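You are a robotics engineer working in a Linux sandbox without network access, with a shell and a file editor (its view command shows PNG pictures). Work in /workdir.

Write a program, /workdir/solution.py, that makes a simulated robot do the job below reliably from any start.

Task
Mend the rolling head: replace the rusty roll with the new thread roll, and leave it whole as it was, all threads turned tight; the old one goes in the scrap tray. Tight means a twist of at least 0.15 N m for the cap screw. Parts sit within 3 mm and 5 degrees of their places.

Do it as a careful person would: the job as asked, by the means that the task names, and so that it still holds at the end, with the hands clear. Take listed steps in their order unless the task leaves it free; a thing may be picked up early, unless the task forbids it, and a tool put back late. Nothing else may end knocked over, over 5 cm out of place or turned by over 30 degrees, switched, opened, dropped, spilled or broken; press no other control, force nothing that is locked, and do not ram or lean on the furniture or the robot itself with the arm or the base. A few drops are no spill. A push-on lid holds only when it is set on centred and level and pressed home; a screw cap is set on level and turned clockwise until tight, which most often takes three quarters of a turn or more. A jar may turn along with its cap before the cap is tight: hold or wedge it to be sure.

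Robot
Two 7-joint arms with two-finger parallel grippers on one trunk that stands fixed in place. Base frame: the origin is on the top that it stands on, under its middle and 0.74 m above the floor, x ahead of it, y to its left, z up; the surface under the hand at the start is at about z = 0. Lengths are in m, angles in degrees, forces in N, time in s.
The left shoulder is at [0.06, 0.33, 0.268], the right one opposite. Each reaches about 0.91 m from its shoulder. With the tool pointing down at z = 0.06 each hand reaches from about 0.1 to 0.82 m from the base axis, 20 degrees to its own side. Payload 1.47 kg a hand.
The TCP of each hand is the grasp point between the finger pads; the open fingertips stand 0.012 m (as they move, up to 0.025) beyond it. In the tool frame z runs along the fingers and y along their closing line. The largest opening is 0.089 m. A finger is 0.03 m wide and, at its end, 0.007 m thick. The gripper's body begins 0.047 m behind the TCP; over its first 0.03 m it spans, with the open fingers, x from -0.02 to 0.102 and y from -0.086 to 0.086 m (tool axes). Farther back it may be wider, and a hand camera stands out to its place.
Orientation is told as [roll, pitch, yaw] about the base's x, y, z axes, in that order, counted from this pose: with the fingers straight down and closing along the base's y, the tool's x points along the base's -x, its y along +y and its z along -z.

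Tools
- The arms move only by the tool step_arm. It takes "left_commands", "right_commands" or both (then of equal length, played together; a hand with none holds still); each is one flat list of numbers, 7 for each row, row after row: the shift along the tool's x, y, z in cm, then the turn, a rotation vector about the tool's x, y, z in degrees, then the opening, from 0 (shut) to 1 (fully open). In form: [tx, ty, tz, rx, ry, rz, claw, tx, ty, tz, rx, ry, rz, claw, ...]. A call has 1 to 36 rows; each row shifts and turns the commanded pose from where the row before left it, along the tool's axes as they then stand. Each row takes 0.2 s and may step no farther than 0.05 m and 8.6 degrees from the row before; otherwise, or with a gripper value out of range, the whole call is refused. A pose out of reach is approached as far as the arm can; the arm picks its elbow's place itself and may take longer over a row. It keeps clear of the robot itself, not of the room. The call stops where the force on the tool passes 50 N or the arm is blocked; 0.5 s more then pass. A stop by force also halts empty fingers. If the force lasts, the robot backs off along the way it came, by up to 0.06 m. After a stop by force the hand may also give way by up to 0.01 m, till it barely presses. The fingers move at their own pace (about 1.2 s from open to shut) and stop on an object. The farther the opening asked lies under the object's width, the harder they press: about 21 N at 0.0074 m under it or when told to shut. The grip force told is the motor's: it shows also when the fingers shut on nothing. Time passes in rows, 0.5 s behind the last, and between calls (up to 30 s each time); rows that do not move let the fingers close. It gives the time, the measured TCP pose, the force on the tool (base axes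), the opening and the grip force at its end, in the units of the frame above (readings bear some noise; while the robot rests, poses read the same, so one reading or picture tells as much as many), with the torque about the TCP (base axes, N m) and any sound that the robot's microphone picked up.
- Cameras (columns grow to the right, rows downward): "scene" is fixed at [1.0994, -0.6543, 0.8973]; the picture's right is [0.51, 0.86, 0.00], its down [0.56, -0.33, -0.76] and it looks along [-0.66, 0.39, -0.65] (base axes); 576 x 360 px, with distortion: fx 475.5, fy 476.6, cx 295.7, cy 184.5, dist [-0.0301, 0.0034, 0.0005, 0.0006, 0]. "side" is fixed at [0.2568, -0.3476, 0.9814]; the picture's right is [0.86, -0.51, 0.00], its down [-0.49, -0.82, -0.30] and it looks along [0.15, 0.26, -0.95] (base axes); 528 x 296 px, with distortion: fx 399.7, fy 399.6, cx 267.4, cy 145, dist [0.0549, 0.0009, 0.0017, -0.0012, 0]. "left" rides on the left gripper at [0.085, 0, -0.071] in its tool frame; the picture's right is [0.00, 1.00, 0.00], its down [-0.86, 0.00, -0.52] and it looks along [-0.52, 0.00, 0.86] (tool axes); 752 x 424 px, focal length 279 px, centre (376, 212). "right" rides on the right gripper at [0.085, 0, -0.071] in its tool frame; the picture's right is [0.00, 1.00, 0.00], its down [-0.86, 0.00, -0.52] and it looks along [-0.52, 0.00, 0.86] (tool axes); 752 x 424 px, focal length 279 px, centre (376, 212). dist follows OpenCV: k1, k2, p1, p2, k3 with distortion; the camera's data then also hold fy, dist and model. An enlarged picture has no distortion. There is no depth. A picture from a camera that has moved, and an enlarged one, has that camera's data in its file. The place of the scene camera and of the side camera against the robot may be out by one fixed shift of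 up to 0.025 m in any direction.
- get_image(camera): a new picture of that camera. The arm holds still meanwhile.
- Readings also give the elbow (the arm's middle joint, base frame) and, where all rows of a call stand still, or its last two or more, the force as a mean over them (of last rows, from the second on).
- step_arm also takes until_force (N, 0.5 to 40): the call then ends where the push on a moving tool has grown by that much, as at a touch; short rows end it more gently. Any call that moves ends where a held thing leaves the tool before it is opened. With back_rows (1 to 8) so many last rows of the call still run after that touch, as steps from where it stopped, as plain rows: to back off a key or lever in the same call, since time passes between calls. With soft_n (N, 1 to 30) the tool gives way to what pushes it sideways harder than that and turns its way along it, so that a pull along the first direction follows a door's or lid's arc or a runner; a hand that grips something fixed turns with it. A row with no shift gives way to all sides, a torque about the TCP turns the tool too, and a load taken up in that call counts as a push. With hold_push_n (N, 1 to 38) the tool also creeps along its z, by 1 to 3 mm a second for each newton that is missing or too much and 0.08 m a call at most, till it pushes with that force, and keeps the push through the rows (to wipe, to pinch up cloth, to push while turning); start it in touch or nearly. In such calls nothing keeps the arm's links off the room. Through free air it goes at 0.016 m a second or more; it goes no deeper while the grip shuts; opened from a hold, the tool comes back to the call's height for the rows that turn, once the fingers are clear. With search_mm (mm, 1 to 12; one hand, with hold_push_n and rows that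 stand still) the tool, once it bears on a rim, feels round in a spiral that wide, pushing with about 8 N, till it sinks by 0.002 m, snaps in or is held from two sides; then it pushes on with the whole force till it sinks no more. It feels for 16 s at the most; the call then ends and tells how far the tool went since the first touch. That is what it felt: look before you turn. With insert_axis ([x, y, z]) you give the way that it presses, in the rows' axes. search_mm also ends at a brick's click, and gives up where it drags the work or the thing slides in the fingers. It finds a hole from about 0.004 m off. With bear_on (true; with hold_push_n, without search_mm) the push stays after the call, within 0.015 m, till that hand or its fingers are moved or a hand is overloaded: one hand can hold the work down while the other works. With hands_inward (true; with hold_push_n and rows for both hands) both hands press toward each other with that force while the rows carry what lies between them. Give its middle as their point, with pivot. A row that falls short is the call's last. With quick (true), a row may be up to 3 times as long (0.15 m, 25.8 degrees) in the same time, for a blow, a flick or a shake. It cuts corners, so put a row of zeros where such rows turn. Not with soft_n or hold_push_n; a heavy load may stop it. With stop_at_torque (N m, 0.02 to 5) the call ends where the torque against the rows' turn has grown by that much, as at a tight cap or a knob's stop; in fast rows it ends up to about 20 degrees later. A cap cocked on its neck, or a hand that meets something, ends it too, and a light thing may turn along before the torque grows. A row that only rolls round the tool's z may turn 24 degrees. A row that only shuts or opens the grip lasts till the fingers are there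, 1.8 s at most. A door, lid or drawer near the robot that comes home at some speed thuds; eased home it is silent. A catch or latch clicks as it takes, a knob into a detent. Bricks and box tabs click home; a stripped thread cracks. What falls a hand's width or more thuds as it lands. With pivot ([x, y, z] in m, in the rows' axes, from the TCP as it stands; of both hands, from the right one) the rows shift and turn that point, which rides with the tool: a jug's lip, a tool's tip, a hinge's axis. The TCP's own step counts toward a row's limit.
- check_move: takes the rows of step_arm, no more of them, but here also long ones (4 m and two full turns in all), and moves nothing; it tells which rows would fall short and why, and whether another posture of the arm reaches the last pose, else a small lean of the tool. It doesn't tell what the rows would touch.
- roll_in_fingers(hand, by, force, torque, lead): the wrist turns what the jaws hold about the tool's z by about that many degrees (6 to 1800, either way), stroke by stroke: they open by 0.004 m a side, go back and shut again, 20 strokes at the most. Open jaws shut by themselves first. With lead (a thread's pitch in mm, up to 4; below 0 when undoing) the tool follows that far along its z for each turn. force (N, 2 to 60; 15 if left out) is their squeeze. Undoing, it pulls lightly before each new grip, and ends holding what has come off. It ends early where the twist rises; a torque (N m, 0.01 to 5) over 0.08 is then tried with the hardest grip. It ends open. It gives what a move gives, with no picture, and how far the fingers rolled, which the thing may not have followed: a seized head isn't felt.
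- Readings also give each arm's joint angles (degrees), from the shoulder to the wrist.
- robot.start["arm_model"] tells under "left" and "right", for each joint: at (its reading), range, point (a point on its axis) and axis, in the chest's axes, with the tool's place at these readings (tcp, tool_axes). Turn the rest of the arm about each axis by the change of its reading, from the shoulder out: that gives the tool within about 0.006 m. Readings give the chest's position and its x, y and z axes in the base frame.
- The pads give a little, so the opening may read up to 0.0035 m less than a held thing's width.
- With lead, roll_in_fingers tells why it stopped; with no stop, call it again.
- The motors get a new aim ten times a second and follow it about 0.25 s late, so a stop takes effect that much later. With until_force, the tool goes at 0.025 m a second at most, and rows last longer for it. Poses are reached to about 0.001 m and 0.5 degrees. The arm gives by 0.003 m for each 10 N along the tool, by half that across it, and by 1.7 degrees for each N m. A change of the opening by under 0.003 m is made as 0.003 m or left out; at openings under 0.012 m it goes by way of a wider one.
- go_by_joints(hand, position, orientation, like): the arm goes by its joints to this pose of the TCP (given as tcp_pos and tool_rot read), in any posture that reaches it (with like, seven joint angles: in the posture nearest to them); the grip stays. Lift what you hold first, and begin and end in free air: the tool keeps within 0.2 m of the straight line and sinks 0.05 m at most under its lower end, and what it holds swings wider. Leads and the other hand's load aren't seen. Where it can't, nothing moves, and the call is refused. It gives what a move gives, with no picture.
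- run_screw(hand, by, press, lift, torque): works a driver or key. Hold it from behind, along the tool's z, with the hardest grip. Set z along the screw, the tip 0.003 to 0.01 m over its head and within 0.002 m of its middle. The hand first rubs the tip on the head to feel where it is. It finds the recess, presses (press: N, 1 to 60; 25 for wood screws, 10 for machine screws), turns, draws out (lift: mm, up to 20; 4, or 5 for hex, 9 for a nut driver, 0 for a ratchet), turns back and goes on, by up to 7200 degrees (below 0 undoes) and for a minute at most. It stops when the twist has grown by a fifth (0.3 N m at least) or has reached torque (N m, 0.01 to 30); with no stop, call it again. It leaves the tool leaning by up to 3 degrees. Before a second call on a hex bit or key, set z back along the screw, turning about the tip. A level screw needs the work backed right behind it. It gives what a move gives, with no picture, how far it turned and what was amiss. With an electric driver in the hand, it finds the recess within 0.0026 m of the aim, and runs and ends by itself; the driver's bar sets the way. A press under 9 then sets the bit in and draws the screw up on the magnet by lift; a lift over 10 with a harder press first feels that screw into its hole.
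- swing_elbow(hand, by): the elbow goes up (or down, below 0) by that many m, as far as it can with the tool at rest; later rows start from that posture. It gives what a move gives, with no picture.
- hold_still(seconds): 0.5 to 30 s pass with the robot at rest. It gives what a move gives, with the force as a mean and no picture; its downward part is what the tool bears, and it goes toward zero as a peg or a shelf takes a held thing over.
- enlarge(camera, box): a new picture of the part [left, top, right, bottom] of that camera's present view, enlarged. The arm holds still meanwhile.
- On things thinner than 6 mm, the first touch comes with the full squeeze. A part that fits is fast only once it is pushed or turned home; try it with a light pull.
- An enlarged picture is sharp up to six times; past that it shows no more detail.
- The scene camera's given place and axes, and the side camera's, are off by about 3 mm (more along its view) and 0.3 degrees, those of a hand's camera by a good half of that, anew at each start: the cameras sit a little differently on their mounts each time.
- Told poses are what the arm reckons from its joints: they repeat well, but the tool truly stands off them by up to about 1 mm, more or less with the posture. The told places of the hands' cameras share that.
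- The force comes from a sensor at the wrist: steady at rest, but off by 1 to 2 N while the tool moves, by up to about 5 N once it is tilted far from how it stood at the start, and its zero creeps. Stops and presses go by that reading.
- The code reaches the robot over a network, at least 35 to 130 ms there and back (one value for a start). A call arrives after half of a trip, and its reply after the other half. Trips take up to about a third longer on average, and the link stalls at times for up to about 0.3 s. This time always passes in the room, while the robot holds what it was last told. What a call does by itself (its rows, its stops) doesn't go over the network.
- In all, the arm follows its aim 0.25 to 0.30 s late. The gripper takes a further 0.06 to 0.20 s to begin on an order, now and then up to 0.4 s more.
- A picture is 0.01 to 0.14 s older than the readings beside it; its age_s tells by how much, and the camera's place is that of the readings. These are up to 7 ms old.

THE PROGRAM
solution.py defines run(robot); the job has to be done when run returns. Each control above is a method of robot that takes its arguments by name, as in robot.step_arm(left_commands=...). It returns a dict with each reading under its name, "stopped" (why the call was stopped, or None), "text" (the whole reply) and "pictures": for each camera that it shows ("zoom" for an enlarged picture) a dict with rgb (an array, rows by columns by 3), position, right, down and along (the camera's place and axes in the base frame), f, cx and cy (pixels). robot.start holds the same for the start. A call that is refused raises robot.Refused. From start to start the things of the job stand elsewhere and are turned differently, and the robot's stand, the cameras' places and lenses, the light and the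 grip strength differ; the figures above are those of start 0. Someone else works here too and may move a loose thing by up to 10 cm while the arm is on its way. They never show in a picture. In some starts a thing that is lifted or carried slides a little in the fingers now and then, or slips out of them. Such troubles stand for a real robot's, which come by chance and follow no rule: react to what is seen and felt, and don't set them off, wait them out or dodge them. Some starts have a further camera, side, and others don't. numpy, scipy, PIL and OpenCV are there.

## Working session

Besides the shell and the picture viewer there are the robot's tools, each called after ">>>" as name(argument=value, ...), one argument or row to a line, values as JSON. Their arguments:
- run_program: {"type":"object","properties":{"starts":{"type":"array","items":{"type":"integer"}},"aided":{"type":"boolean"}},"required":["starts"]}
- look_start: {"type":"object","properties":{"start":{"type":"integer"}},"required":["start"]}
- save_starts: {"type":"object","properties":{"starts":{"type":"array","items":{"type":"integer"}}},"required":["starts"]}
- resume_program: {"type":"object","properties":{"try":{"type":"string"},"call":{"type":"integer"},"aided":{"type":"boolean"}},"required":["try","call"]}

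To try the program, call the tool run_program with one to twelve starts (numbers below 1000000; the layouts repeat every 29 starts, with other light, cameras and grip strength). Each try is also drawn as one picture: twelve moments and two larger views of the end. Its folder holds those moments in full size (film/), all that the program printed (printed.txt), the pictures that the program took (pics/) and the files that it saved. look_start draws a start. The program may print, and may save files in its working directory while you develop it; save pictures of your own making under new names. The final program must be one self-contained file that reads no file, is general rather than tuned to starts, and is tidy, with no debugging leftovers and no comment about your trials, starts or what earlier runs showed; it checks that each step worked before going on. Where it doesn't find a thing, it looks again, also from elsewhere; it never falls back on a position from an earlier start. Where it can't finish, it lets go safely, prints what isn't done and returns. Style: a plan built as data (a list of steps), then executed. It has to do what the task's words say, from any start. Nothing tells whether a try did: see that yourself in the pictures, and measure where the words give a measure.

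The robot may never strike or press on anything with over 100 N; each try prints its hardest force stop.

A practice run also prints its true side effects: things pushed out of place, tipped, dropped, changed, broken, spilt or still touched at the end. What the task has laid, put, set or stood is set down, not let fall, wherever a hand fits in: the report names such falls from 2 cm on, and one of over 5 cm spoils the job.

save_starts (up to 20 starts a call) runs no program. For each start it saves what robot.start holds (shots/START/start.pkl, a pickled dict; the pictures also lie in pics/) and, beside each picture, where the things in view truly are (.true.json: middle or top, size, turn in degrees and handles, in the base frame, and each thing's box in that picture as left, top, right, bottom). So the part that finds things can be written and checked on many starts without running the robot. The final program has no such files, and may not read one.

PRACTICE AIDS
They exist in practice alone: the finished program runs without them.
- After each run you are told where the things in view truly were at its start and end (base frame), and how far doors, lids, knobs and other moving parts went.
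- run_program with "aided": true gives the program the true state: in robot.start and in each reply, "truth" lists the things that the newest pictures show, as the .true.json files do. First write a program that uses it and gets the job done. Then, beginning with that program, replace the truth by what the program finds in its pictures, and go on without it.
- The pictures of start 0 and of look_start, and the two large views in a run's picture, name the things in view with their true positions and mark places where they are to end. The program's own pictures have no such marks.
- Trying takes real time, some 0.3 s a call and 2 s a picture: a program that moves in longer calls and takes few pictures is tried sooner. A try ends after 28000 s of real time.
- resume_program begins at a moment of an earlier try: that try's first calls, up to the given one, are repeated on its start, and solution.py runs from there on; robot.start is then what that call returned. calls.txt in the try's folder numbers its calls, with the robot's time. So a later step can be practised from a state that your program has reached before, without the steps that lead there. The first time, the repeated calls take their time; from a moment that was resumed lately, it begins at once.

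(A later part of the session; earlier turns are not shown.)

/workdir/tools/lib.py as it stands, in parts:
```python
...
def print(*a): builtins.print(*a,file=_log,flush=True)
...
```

```bash
cd /workdir && cat tools/lib.py && cat src/a_head.py && cat tools/e13.py && nproc && free -g
```

```text
import numpy as np, cv2, pickle
from scipy.spatial.transform import Rotation as Rot
R0=np.diag([-1.,1,-1])
def rot(rpy): return Rot.from_euler('xyz',rpy,degrees=True).as_matrix()@R0
def down(yaw,pitch=0,roll=0): return Rot.from_euler('xyz',[roll,pitch,yaw],degrees=True).as_matrix()@R0
class Arm:
    def __init__(s,robot,hand):
        s.r=robot; s.h=hand; s.last=robot.start; s.sync(); s.claw=min(1,s.last[hand+'_finger_gap']/0.0889)
    def sync(s):
        s.p=np.array(s.last[s.h+'_tcp_pos'],float); s.R=rot(s.last[s.h+'_tool_rot'])
    @property
    def pos(s): return np.array(s.last[s.h+'_tcp_pos'],float)
    def rows(s,p,R=None,claw=None,step=.04,deg=8):
        R=s.R if R is None else R; claw=s.claw if claw is None else claw
        p=np.array(p,float)
        rv=Rot.from_matrix(s.R.T@R).as_rotvec()
        n=max(1,int(np.ceil(max(np.linalg.norm(p-s.p)/step,np.degrees(np.linalg.norm(rv))/deg)-1e-9)))
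        out=[];d=(p-s.p)/n;Rc=s.R;dR=Rot.from_rotvec(rv/n).as_matrix()
        for i in range(n):
            out.append([*(Rc.T@d*100),*np.degrees(rv/n),claw]);Rc=Rc@dR
        s.p=p;s.R=R;s.claw=claw
        return out
    def send(s,rows,**k):
        for i in range(0,len(rows),36):
            s.last=s.r.step_arm(**{s.h+'_commands':[float(x) for r in rows[i:i+36] for x in r]},**k)
            if s.last['stopped']: print('STOP',s.last['stopped']); s.sync(); break
        return s.last
    def go(s,p,R=None,claw=None,step=.04,deg=8,**k): return s.send(s.rows(p,R,claw,step,deg),**k)
    def still(s,n=1,claw=None,**k):
        if claw is not None: s.claw=claw
        return s.send([[0,0,0,0,0,0,s.claw]]*n,**k)
    def show(s,tag=''):
        l=s.last;h=s.h
        print(tag,'t',l['clock'],'pos',l[h+'_tcp_pos'],'cmd',np.round(s.p,4).tolist(),'rot',l[h+'_tool_rot'],'F',l[h+'_wrist_force'],'M',l[h+'_moment'],'gap',l[h+'_finger_gap'],'gf',l[h+'_grasp_force'],'J',l[h+'_joint angles'])
def save(name,rep):
    for c,p in rep['pictures'].items():
        cv2.imwrite(f'{name}_{c}.png',p['rgb'][...,::-1])
    pickle.dump(rep,open(name+'.pkl','wb'))
def project(c,P):
    d=np.asarray(P,float)-c['position'];z=d@c['along']
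    return np.stack([c['cx']+c['f']*(d@c['right'])/z,c['cy']+c.get('fy',c['f'])*(d@c['down'])/z],-1)
import builtins
_log=open('log.txt','w')
def print(*a): builtins.print(*a,file=_log,flush=True)
def extra(r): return ' | '.join(l for l in r['text'].split('\n') if not l.startswith(('left_','right_','chest','clock')))
def zoom(robot,a,P,name,half=70):
    R=rot(a.last[a.h+'_tool_rot']);c=dict(position=a.pos+R@[.085,0,-.071],right=R@[0,1,0],down=R@[-.855,0,-.5186],along=R@[-.5186,0,.855],f=278.8,cx=376,cy=212)
    u=project(c,P);w=half*752/424
    r=robot.enlarge(camera=a.h,box=[int(u[0]-w),int(max(0,u[1]-half)),int(u[0]+w),int(min(424,u[1]+half))]);save(name,r);return r
def truth(robot,names,cam='side'):
    r=robot.get_image(camera=cam)
    for t in r.get('truth',[]):
        if any(n in t['name'] for n in names) and 'centre' in t: print('   T',t['name'],t['centre'],t['yaw'],t['tilt'],t['foot_top_z'])
H=np.array([0.38891,-0.17678,0]);HR=Rot.from_euler('z',-45,degrees=True).as_matrix()
def hf(x,y,z): return H+HR@[x,y,z]
SC=[(0.031*np.cos(np.radians(t)),0.031*np.sin(np.radians(t))) for t in (-90,30,150)]
def tip(gap): return 0.0254-(0.0542-np.sqrt(0.0542**2-((gap-0.018)/2)**2))
def yaw_now(a):
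    sh=np.array([.06,.33 if a.h=='left' else -.33]);d=a.p[:2]-sh
    j=a.last[a.h+'_joint angles'][6]*(1 if a.h=='left' else -1)
    g=np.degrees(np.arctan2(d[1],d[0]))+180+j
    y=np.degrees(np.arctan2(-a.R[0,1],a.R[1,1]))
    return y+360*round((g-y)/360)
def goy(a,p,yaw,claw=None,step=.04,**k):
    y0=yaw_now(a);n=int(np.ceil(abs(yaw-y0)/90+1e-9));p0=a.p.copy();rows=[]
    for i in range(1,n+1): rows+=a.rows(p0+(np.array(p)-p0)*i/n,down(y0+(yaw-y0)*i/n),claw,step)
    return a.send(rows,**k)
def fix(a,p,R,n=2,tol=.00025):
    for i in range(n):
        a.sync()
        if np.linalg.norm(a.p-p)<tol and np.degrees(Rot.from_matrix(a.R.T@R).magnitude())<.12: break
        a.go(p,R,step=.02)
    a.sync()
def roll(a,deg,per=24,dz=0,**k):
    n=int(np.ceil(abs(deg)/per-1e-9));r=a.send([[0,0,dz*100/n,0,0,deg/n,a.claw]]*n,**k);a.sync();return r
def brief(a,tag):
    l=a.last;h=a.h
    print(tag,l['clock'],l[h+'_tcp_pos'],l[h+'_tool_rot'],'F',l[h+'_wrist_force'],'M',l[h+'_moment'],'g',l[h+'_finger_gap'],'J7',l[h+'_joint angles'][6],[x for x in extra(l).split(' | ') if 'joints allow' not in x and x] or '')
def tr(robot,names,near=None,cam='right'):
    r=robot.get_image(camera=cam)
    print('    T',[ (t['name'][:5],t['centre'],t['yaw'],t['tilt'],t['foot_top_z']) for t in r['truth'] if any(n in t['name'] for n in names) and 'centre' in t and (near is None or np.hypot(*(np.array(t['centre'])-near)[:2])<.015)])
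def az(a,p):
    return np.degrees(np.arctan2(p[1]-(.33 if a.h=='left' else -.33),p[0]-.06))
def pick_yaw(a,p,yaw,mod,rel=180):
    t=az(a,p)+rel; return yaw+mod*round((t-yaw)/mod)
def park(robot,h):
    b=Arm(robot,h);y=.33 if h=='left' else -.33
    b.go(b.p+[0,0,max(0,.36-b.p[2])]); goy(b,[.31,y,.36],90); b.show('park');return b
def grab(a,P,ztip,width,yaw,shift=0,tag='g'):
    R=down(yaw);t=np.array([P[0],P[1],ztip+tip(width)])+R[:,0]*shift
    goy(a,[t[0],t[1],max(.15,t[2]+.03)],yaw,claw=(width+.007)/.0889);a.sync()
    a.go(t+[0,0,.025],R);fix(a,t+[0,0,.025],R,1);a.sync();a.go(t,R,step=.006);brief(a,tag+' down');a.sync()
    a.still(1,claw=0);brief(a,tag+' shut');return t
def lower(a,t,R,tag,h=.015,over=0.001):
    a.sync();a.go(t+[0,0,h],R);fix(a,t+[0,0,h],R,2);a.go(t-[0,0,over],R,step=.004);brief(a,tag+' set');a.sync()
def release(a,w):
    a.still(1,claw=(w+.008)/.0889);a.go([a.p[0],a.p[1],.16],step=.02)
"""Mend the rolling head: swap its rusty thread roll for the new one.

The cap screws are spun out with the fingers and ride in the front plate while it
is lifted off.  Plate and washer wait on the table, the rusty roll goes into the
scrap tray, the new roll, the washer and the plate go back on, and the screws are
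spun in and tightened with the hex key.  Everything is found with the hand cameras.
Lengths are in m, angles in degrees, forces in N.
"""
import cv2
import numpy as np
from scipy import ndimage
from scipy.optimize import least_squares
from scipy.spatial.transform import Rotation

# The robot.
SHOULDERS = {"left": np.array([0.06, 0.33]), "right": np.array([0.06, -0.33])}
FULL_GAP = 0.0889
TOOL_DOWN = np.diag([-1.0, 1.0, -1.0])
UP = np.array([0.0, 0.0, 1.0])


class Trouble(Exception):
    """A step did not work out."""


def unit(angle):
    return np.array([np.cos(np.radians(angle)), np.sin(np.radians(angle))])


def bearing(v):
    return float(np.degrees(np.arctan2(v[1], v[0])))


def wrap(angle, period=360.0):
    return (angle + period / 2) % period - period / 2


def at(xy, z):
    return np.array([xy[0], xy[1], z], float)


def turn(axes, angles):
    return Rotation.from_euler(axes, angles, degrees=True).as_matrix()


def pointing_down(yaw, pitch=0.0):
    """Tool axes for fingers down at this yaw, then pitched about their closing line."""
    return turn("z", yaw) @ TOOL_DOWN @ turn("y", pitch)


def angle_between(a, b):
    return float(np.degrees(Rotation.from_matrix(a.T @ b).magnitude()))


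def fingertip(gap):
    """How far the fingertips stand beyond the TCP; the fingers swing on links."""
    return 0.0254 - 0.0542 + float(np.sqrt(0.0542 ** 2 - ((gap - 0.018) / 2) ** 2))
def things(r): return [t for t in r['truth'] if 'centre' in t]
def polar(a,p,rel,claw=None):
    sh=np.array([.06,.33 if a.h=='left' else -.33]);a.sync()
    d0=a.p[:2]-sh;d1=np.array(p[:2])-sh
    q0=np.array([np.hypot(*d0),az(a,a.p),a.p[2],yaw_now(a)-az(a,a.p)]);q1=np.array([np.hypot(*d1),az(a,p),p[2],rel])
    rows=[];dq=q1-q0
    n=int(np.ceil(max(np.sqrt(dq[0]**2+dq[2]**2+(np.radians(dq[1])*max(q0[0],q1[0]))**2)/.04,abs(dq[1]+dq[3])/8,1)))
    for i in range(1,n+1):
        q=q0+dq*i/n
        rows+=a.rows([*(sh+q[0]*np.array([np.cos(np.radians(q[1])),np.sin(np.radians(q[1]))])),q[2]],down(q[1]+q[3]),claw,.049,8.5)
    a.send(rows);e=np.linalg.norm(a.pos-p)
    if e>.003: print('SHORT',a.h,np.round(p,3),rel,round(e,3),extra(a.last)[:300])
    a.sync()
def pic(robot,a,name):
    r=robot.get_image(camera=a.h);r['reading']={k:v for k,v in a.last.items() if k!='pictures'};save(name,r);return r
def zm(robot,a,P,name,half):
    r=zoom(robot,a,P,name,half);r['reading']={k:v for k,v in a.last.items() if k!='pictures'};save(name,r);return r
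def run(robot):
    T=things(robot.start)
    g=lambda n,z=None:[t for t in T if t['name']==n and (z is None or abs(t['centre'][2]-z)<.01)]
    K=np.array(g('tee handled hex key')[0]['centre']);ky=g('tee handled hex key')[0]['yaw']
    Hc=np.mean([t['centre'] for t in g('cap screw')],0)
    main='right' if Hc[1]<-.05 else 'left'; other='left' if main=='right' else 'right'
    A={h:Arm(robot,h) for h in ('left','right')};sg={'left':1,'right':-1}
    def prk(h): 
        a=A[h];polar(a,[a.p[0],a.p[1],max(a.p[2],.38)],yaw_now(a)-az(a,a.p));polar(a,[.29,.33*sg[h],.55],45 if h=='right' else 315 if yaw_now(a)-az(a,a.p)>180 else 45); a.show('park')
    prk(main)
    for h in (other,main):
        a=A[h];P=[.372,.15*sg[h],.38]
        polar(a,P,45)
        for i,rel in enumerate((45,135,225,315)):
            if i: roll(a,-90)
            r=pic(robot,a,'s%s%d'%(h[0],i));T+=things(r)
        if h==other: prk(h)
    a=A[main]
    polar(a,[Hc[0],Hc[1],.25],300);polar(a,[Hc[0],Hc[1],.15],300)
    for i in range(4):
        if i: roll(a,80)
        a.still(1);zm(robot,a,[Hc[0],Hc[1],.095],'h%d'%i,85); a.show('head')
    K[2]=.103;y=pick_yaw(a,K,ky,180)
    polar(a,[Hc[0],Hc[1],.2],90);polar(a,K+[0,0,.08],y-az(a,K),claw=.5);pic(robot,a,'k0');zm(robot,a,K-[0,0,.03],'k1',110)
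    a.go(K+[0,0,.01],step=.02); fix(a,K,down(y)); a.show('key')
    a.still(1,claw=0); pic(robot,a,'k2'); a.go(K+[0,0,.11],step=.02); a.sync()
    for i in range(10):
        r=pic(robot,a,'kk%d'%i);zm(robot,a,a.pos-[0,0,.06],'kz%d'%i,110)
        k=[t for t in things(r) if 'key' in t['name']]
        if not k: print('no key seen',r.get('clock'));break
        k=k[0];o=(round(1000*(a.pos[2]-k['foot_top_z'][0])),k['tilt'])
        print('key t',a.last['clock'],o,a.last[main+'_finger_gap'],a.last[main+'_grasp_force'],a.last['stopped'] or '')
        if o[0]>140: break
        P=Hc+[0,0,.14] if i%2==0 else K+[0,0,.12]
        polar(a,P,y-az(a,K)); 
2
               total        used        free      shared  buff/cache   available
Mem:               3           0           2           0           0           3
Swap:              0           0           0
```

```bash
cd /workdir && ls runs runs/015_start9 && cat tools/tile.py && python3 -c "import cv2,scipy,numpy;print(cv2.__version__,scipy.__version__,numpy.__version__)"
```

```text
runs:
003_start0
004_start0
005_start0
006_start0
007_start0
008_start0
009_start1
009_start3
010_start3
011_start3
012_start3
013_start11
013_start14
013_start2
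013_start4
013_start7
013_start9
014_start0
015_start12
015_start13
015_start15
015_start16
015_start21
015_start22
015_start4
015_start6
015_start8
015_start9

runs/015_start9:
calls.txt
film
film.png
h0.pkl
h0_zoom.png
h1.pkl
h1_zoom.png
h2.pkl
h2_zoom.png
h3.pkl
h3_zoom.png
k0.pkl
k0_right.png
k1.pkl
k1_zoom.png
k2.pkl
k2_right.png
kk0.pkl
kk0_right.png
kk1.pkl
kk1_right.png
kk2.pkl
kk2_right.png
kk3.pkl
kk3_right.png
kk4.pkl
kk4_right.png
kk5.pkl
kk5_right.png
kk6.pkl
kk6_right.png
kk7.pkl
kk7_right.png
kk8.pkl
kk8_right.png
kk9.pkl
kk9_right.png
kz0.pkl
kz0_zoom.png
kz1.pkl
kz1_zoom.png
kz2.pkl
kz2_zoom.png
kz3.pkl
kz3_zoom.png
kz4.pkl
kz4_zoom.png
kz5.pkl
kz5_zoom.png
kz6.pkl
kz6_zoom.png
kz7.pkl
kz7_zoom.png
kz8.pkl
kz8_zoom.png
kz9.pkl
kz9_zoom.png
log.txt
pics
printed.txt
sl0.pkl
sl0_left.png
sl1.pkl
sl1_left.png
sl2.pkl
sl2_left.png
sl3.pkl
sl3_left.png
solution.py
sr0.pkl
sr0_right.png
sr1.pkl
sr1_right.png
sr2.pkl
sr2_right.png
sr3.pkl
sr3_right.png
import sys,cv2,numpy as np
out,cols,scale=sys.argv[1],int(sys.argv[2]),float(sys.argv[3])
ims=[]
for f in sys.argv[4:]:
    im=cv2.imread(f);im=cv2.resize(im,(int(752*scale),int(424*scale)),interpolation=cv2.INTER_AREA)
    cv2.putText(im,f.split('/')[-1][:-4],(4,16),0,0.5,(0,255,255),1);ims.append(im)
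while len(ims)%cols: ims.append(ims[0]*0)
cv2.imwrite(out,np.vstack([np.hstack(ims[i:i+cols]) for i in range(0,len(ims),cols)]))
4.12.0 1.16.1 2.3.5
```

```bash
cd /workdir && d=runs/015_start9; python3 tools/tile.py view/t.png 2 0.9 $d/sl0_left.png $d/sl1_left.png $d/sl2_left.png $d/sl3_left.png $d/sr0_right.png $d/sr1_right.png $d/sr2_right.png $d/sr3_right.png; python3 tools/tile.py view/t2.png 2 1 $d/h0_zoom.png $d/h1_zoom.png $d/k0_right.png $d/k1_zoom.png $d/kk0_right.png $d/kz0_zoom.png
```

```text
(no output)
```

View /workdir/view/t.png

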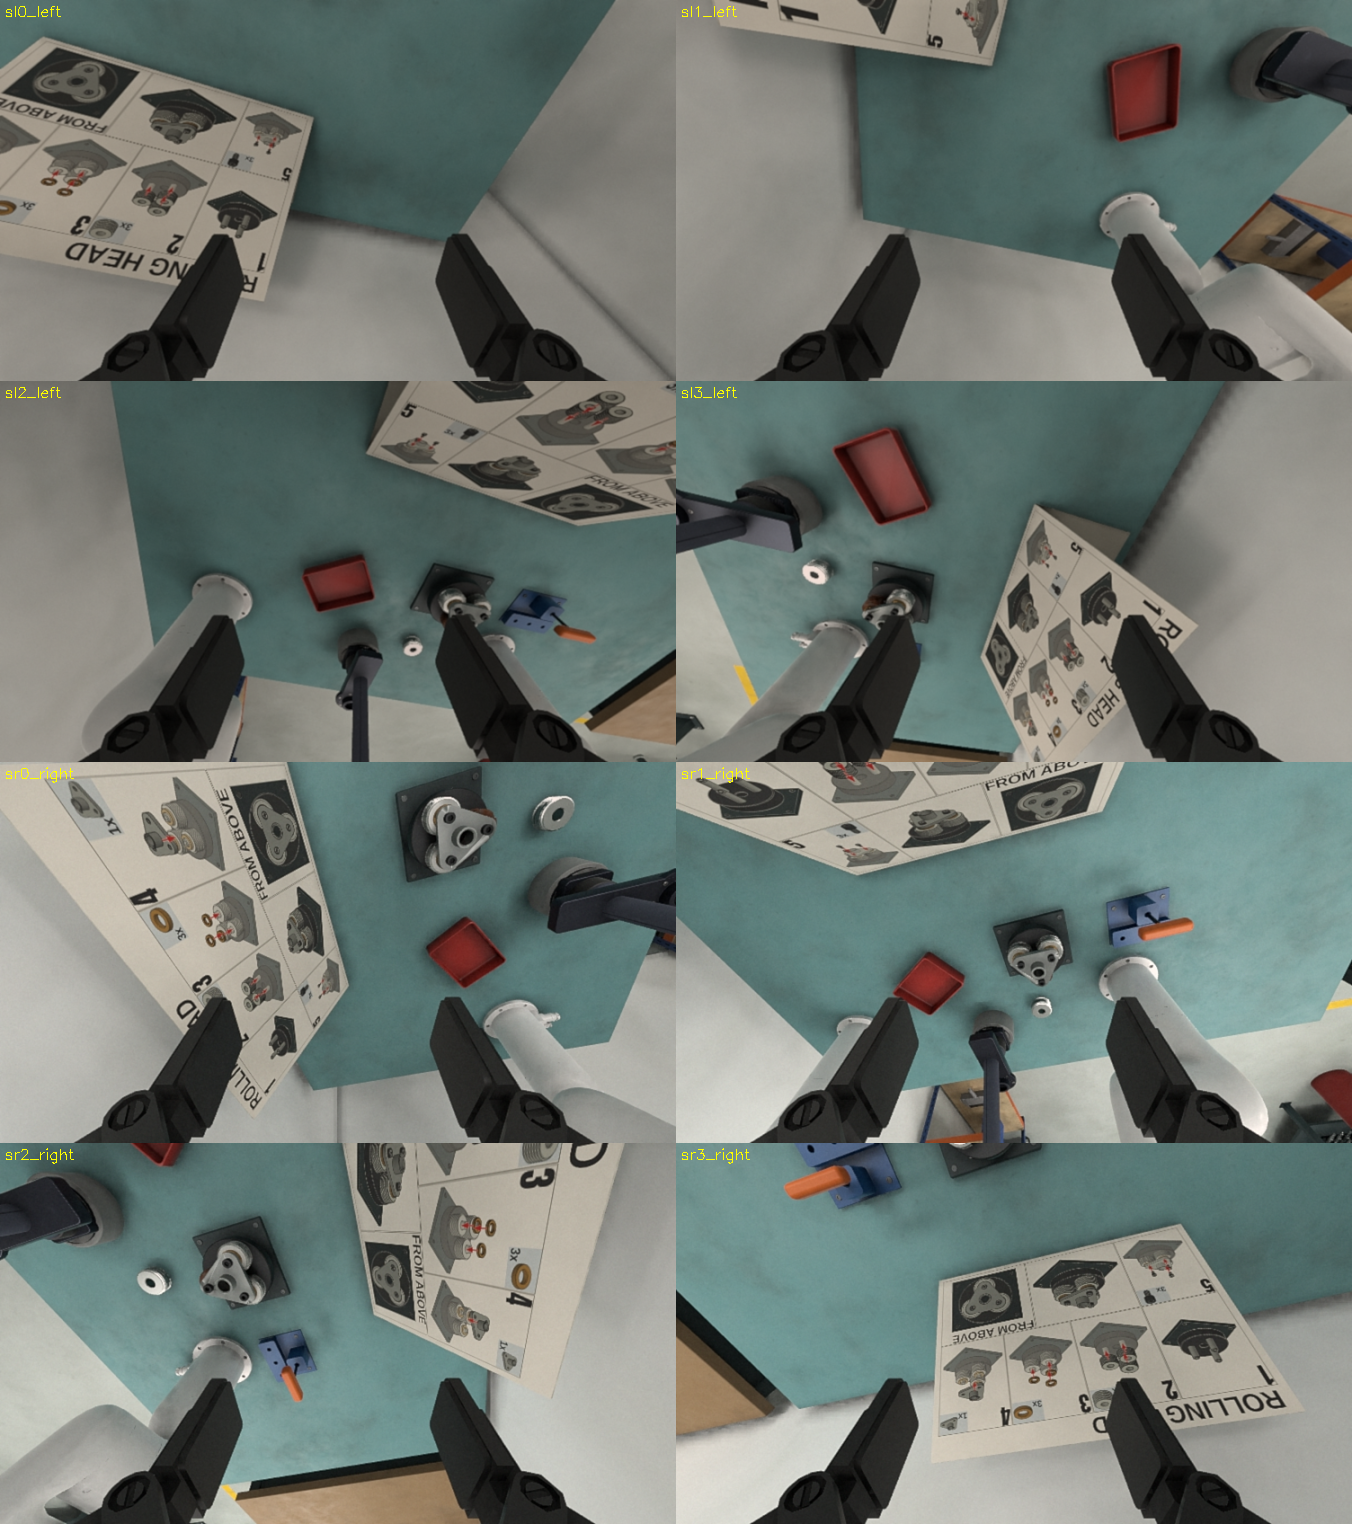

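View /workdir/view/t2.png

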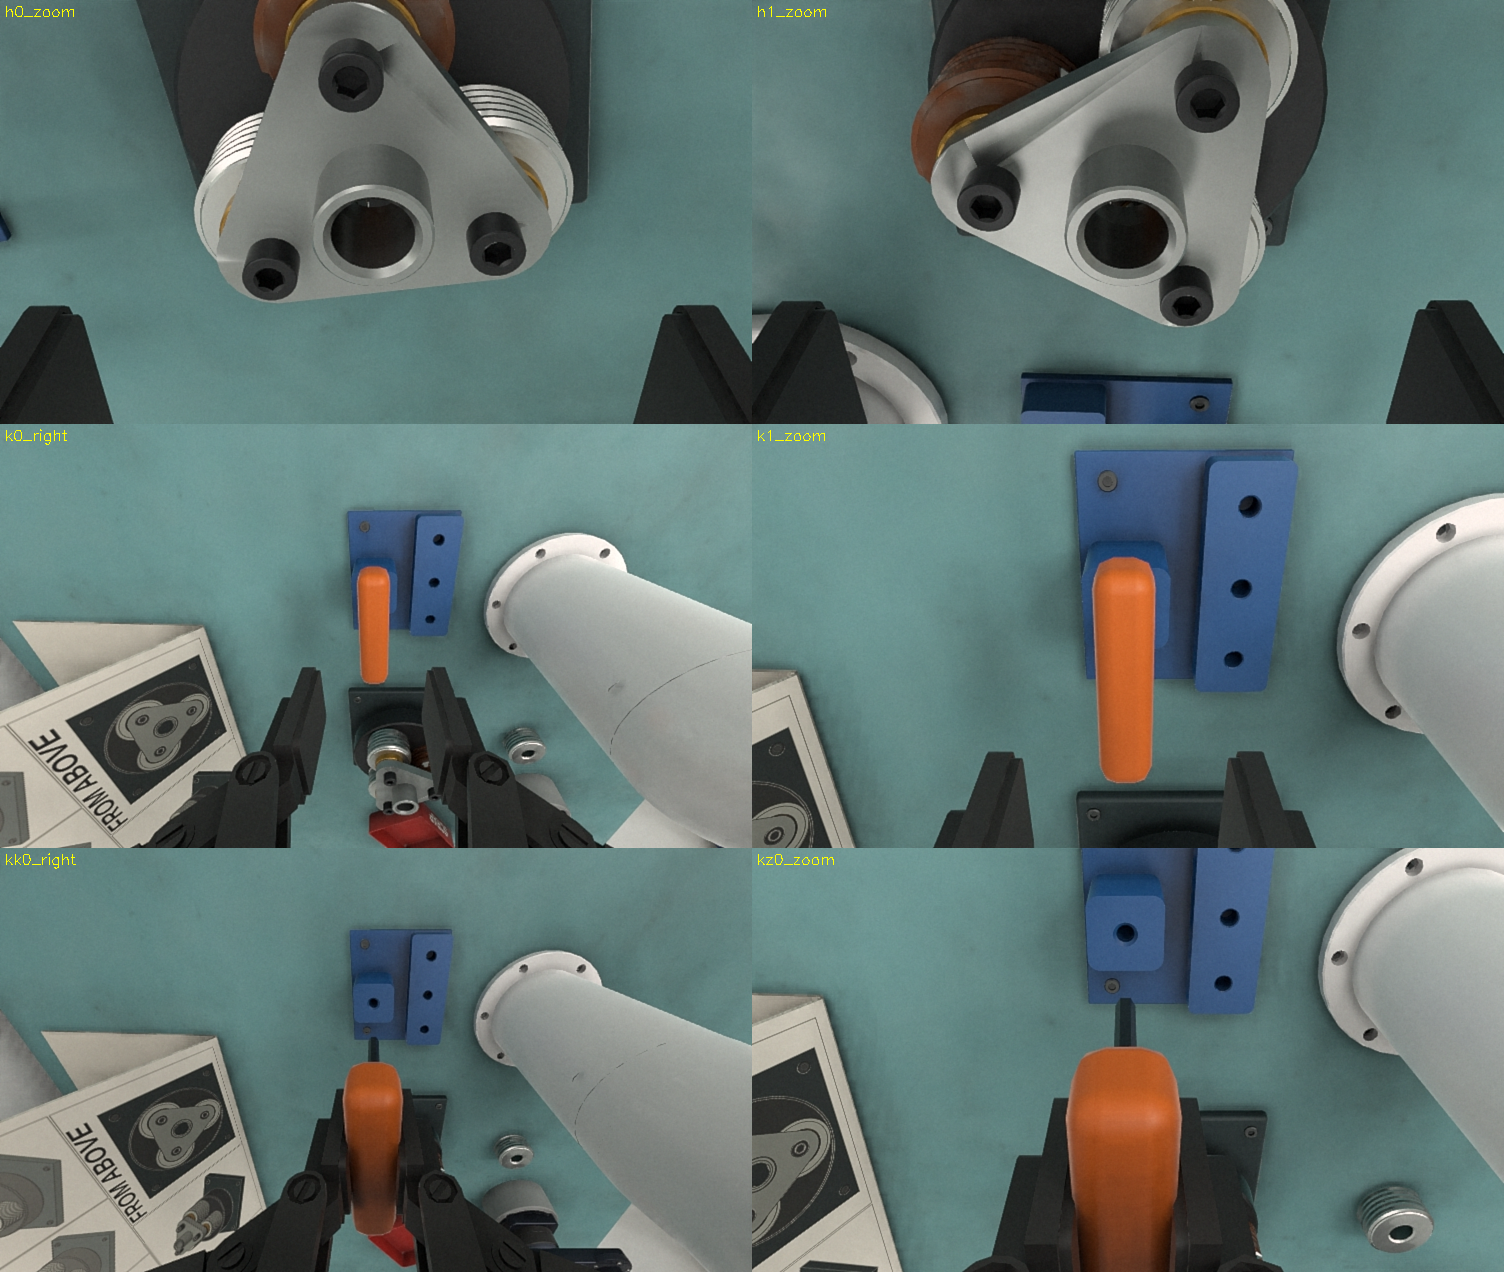

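```bash
cd /workdir && ls runs/011_start3 runs/003_start0 | tr '\n' ' '; d=runs/011_start3; python3 tools/tile.py view/t.png 2 1 $d/p[0-9]_*.png; cat tools/e10.py | head -80
```

```text
runs/003_start0: a.pkl a_right.png b.pkl b2.pkl b2_zoom.png b_right.png c.pkl c2.pkl c2_zoom.png c_right.png calls.txt d.pkl d2.pkl d2_zoom.png d_right.png film film.png pics printed.txt solution.py  runs/011_start3: calls.txt film film.png log.txt p0.pkl p0_zoom.png p1.pkl p1_zoom.png p2.pkl p2_zoom.png p3.pkl p3_zoom.png p4.pkl p4_zoom.png p5.pkl p5_zoom.png p6.pkl p6_zoom.png p7.pkl p7_zoom.png p8.pkl p8_zoom.png p9.pkl p9_zoom.png pics printed.txt solution.py def run(robot):
    a=Arm(robot,'right')
    K=hf(.205,.030,.103)
    goy(a,K+[0,0,.08],135,claw=.5); a.go(K+[0,0,.01],step=.02); fix(a,K,down(135))
    r=a.still(1,claw=0); brief(a,'grip')
    a.go(K+[0,0,.11],step=.02); 
    for k,sy in enumerate((172,171,179)):
        S=hf(*SC[k],.100+.099+.003)
        y0=pick_yaw(a,S,sy,60,305)
        goy(a,S+[0,0,.02],y0);a.sync()
        fix(a,S,down(y0),2); brief(a,'fixed')
        r=a.go(S-[0,0,.0085],step=.003); a.sync(); brief(a,'in')
        y1=az(a,S)+30
        roll(a,y0-y1,hold_push_n=4); brief(a,'stroke'); tr(robot,['screw'],S)
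        for i in range(9):
            z=a.p[2];y=yaw_now(a);back=60*int((az(a,S)+335-y)//60)
            a.send([[0,0,-.4,0,0,0,0]]*2+[[0,0,0,0,0,-back/13,0]]*13);a.sync()
            a.go([S[0],S[1],z-.0005],down(y+back),step=.003); a.sync(); 
            slow=i>=6
            r=roll(a,300,per=24 if not slow or k==1 else 8.5,hold_push_n=4,stop_at_torque=.06 if k<2 else .25); brief(a,'stroke')
            if i in(0,1): tr(robot,['screw'],S)
            if r['stopped']: break
        tr(robot,['screw'],S)
        for i in range(45 if k==0 else 6):
            roll(a,3); l=a.last; print('   t',l['right_tool_rot'][2],l['right_moment'][2],l['right_wrist_force'],extra(l).split('|')[1:])
            if abs(l['right_joint angles'][6])>168: break
        tr(robot,['screw','key'],S)
        roll(a,-5)
        a.go(a.p+[0,0,.03],step=.004)
```

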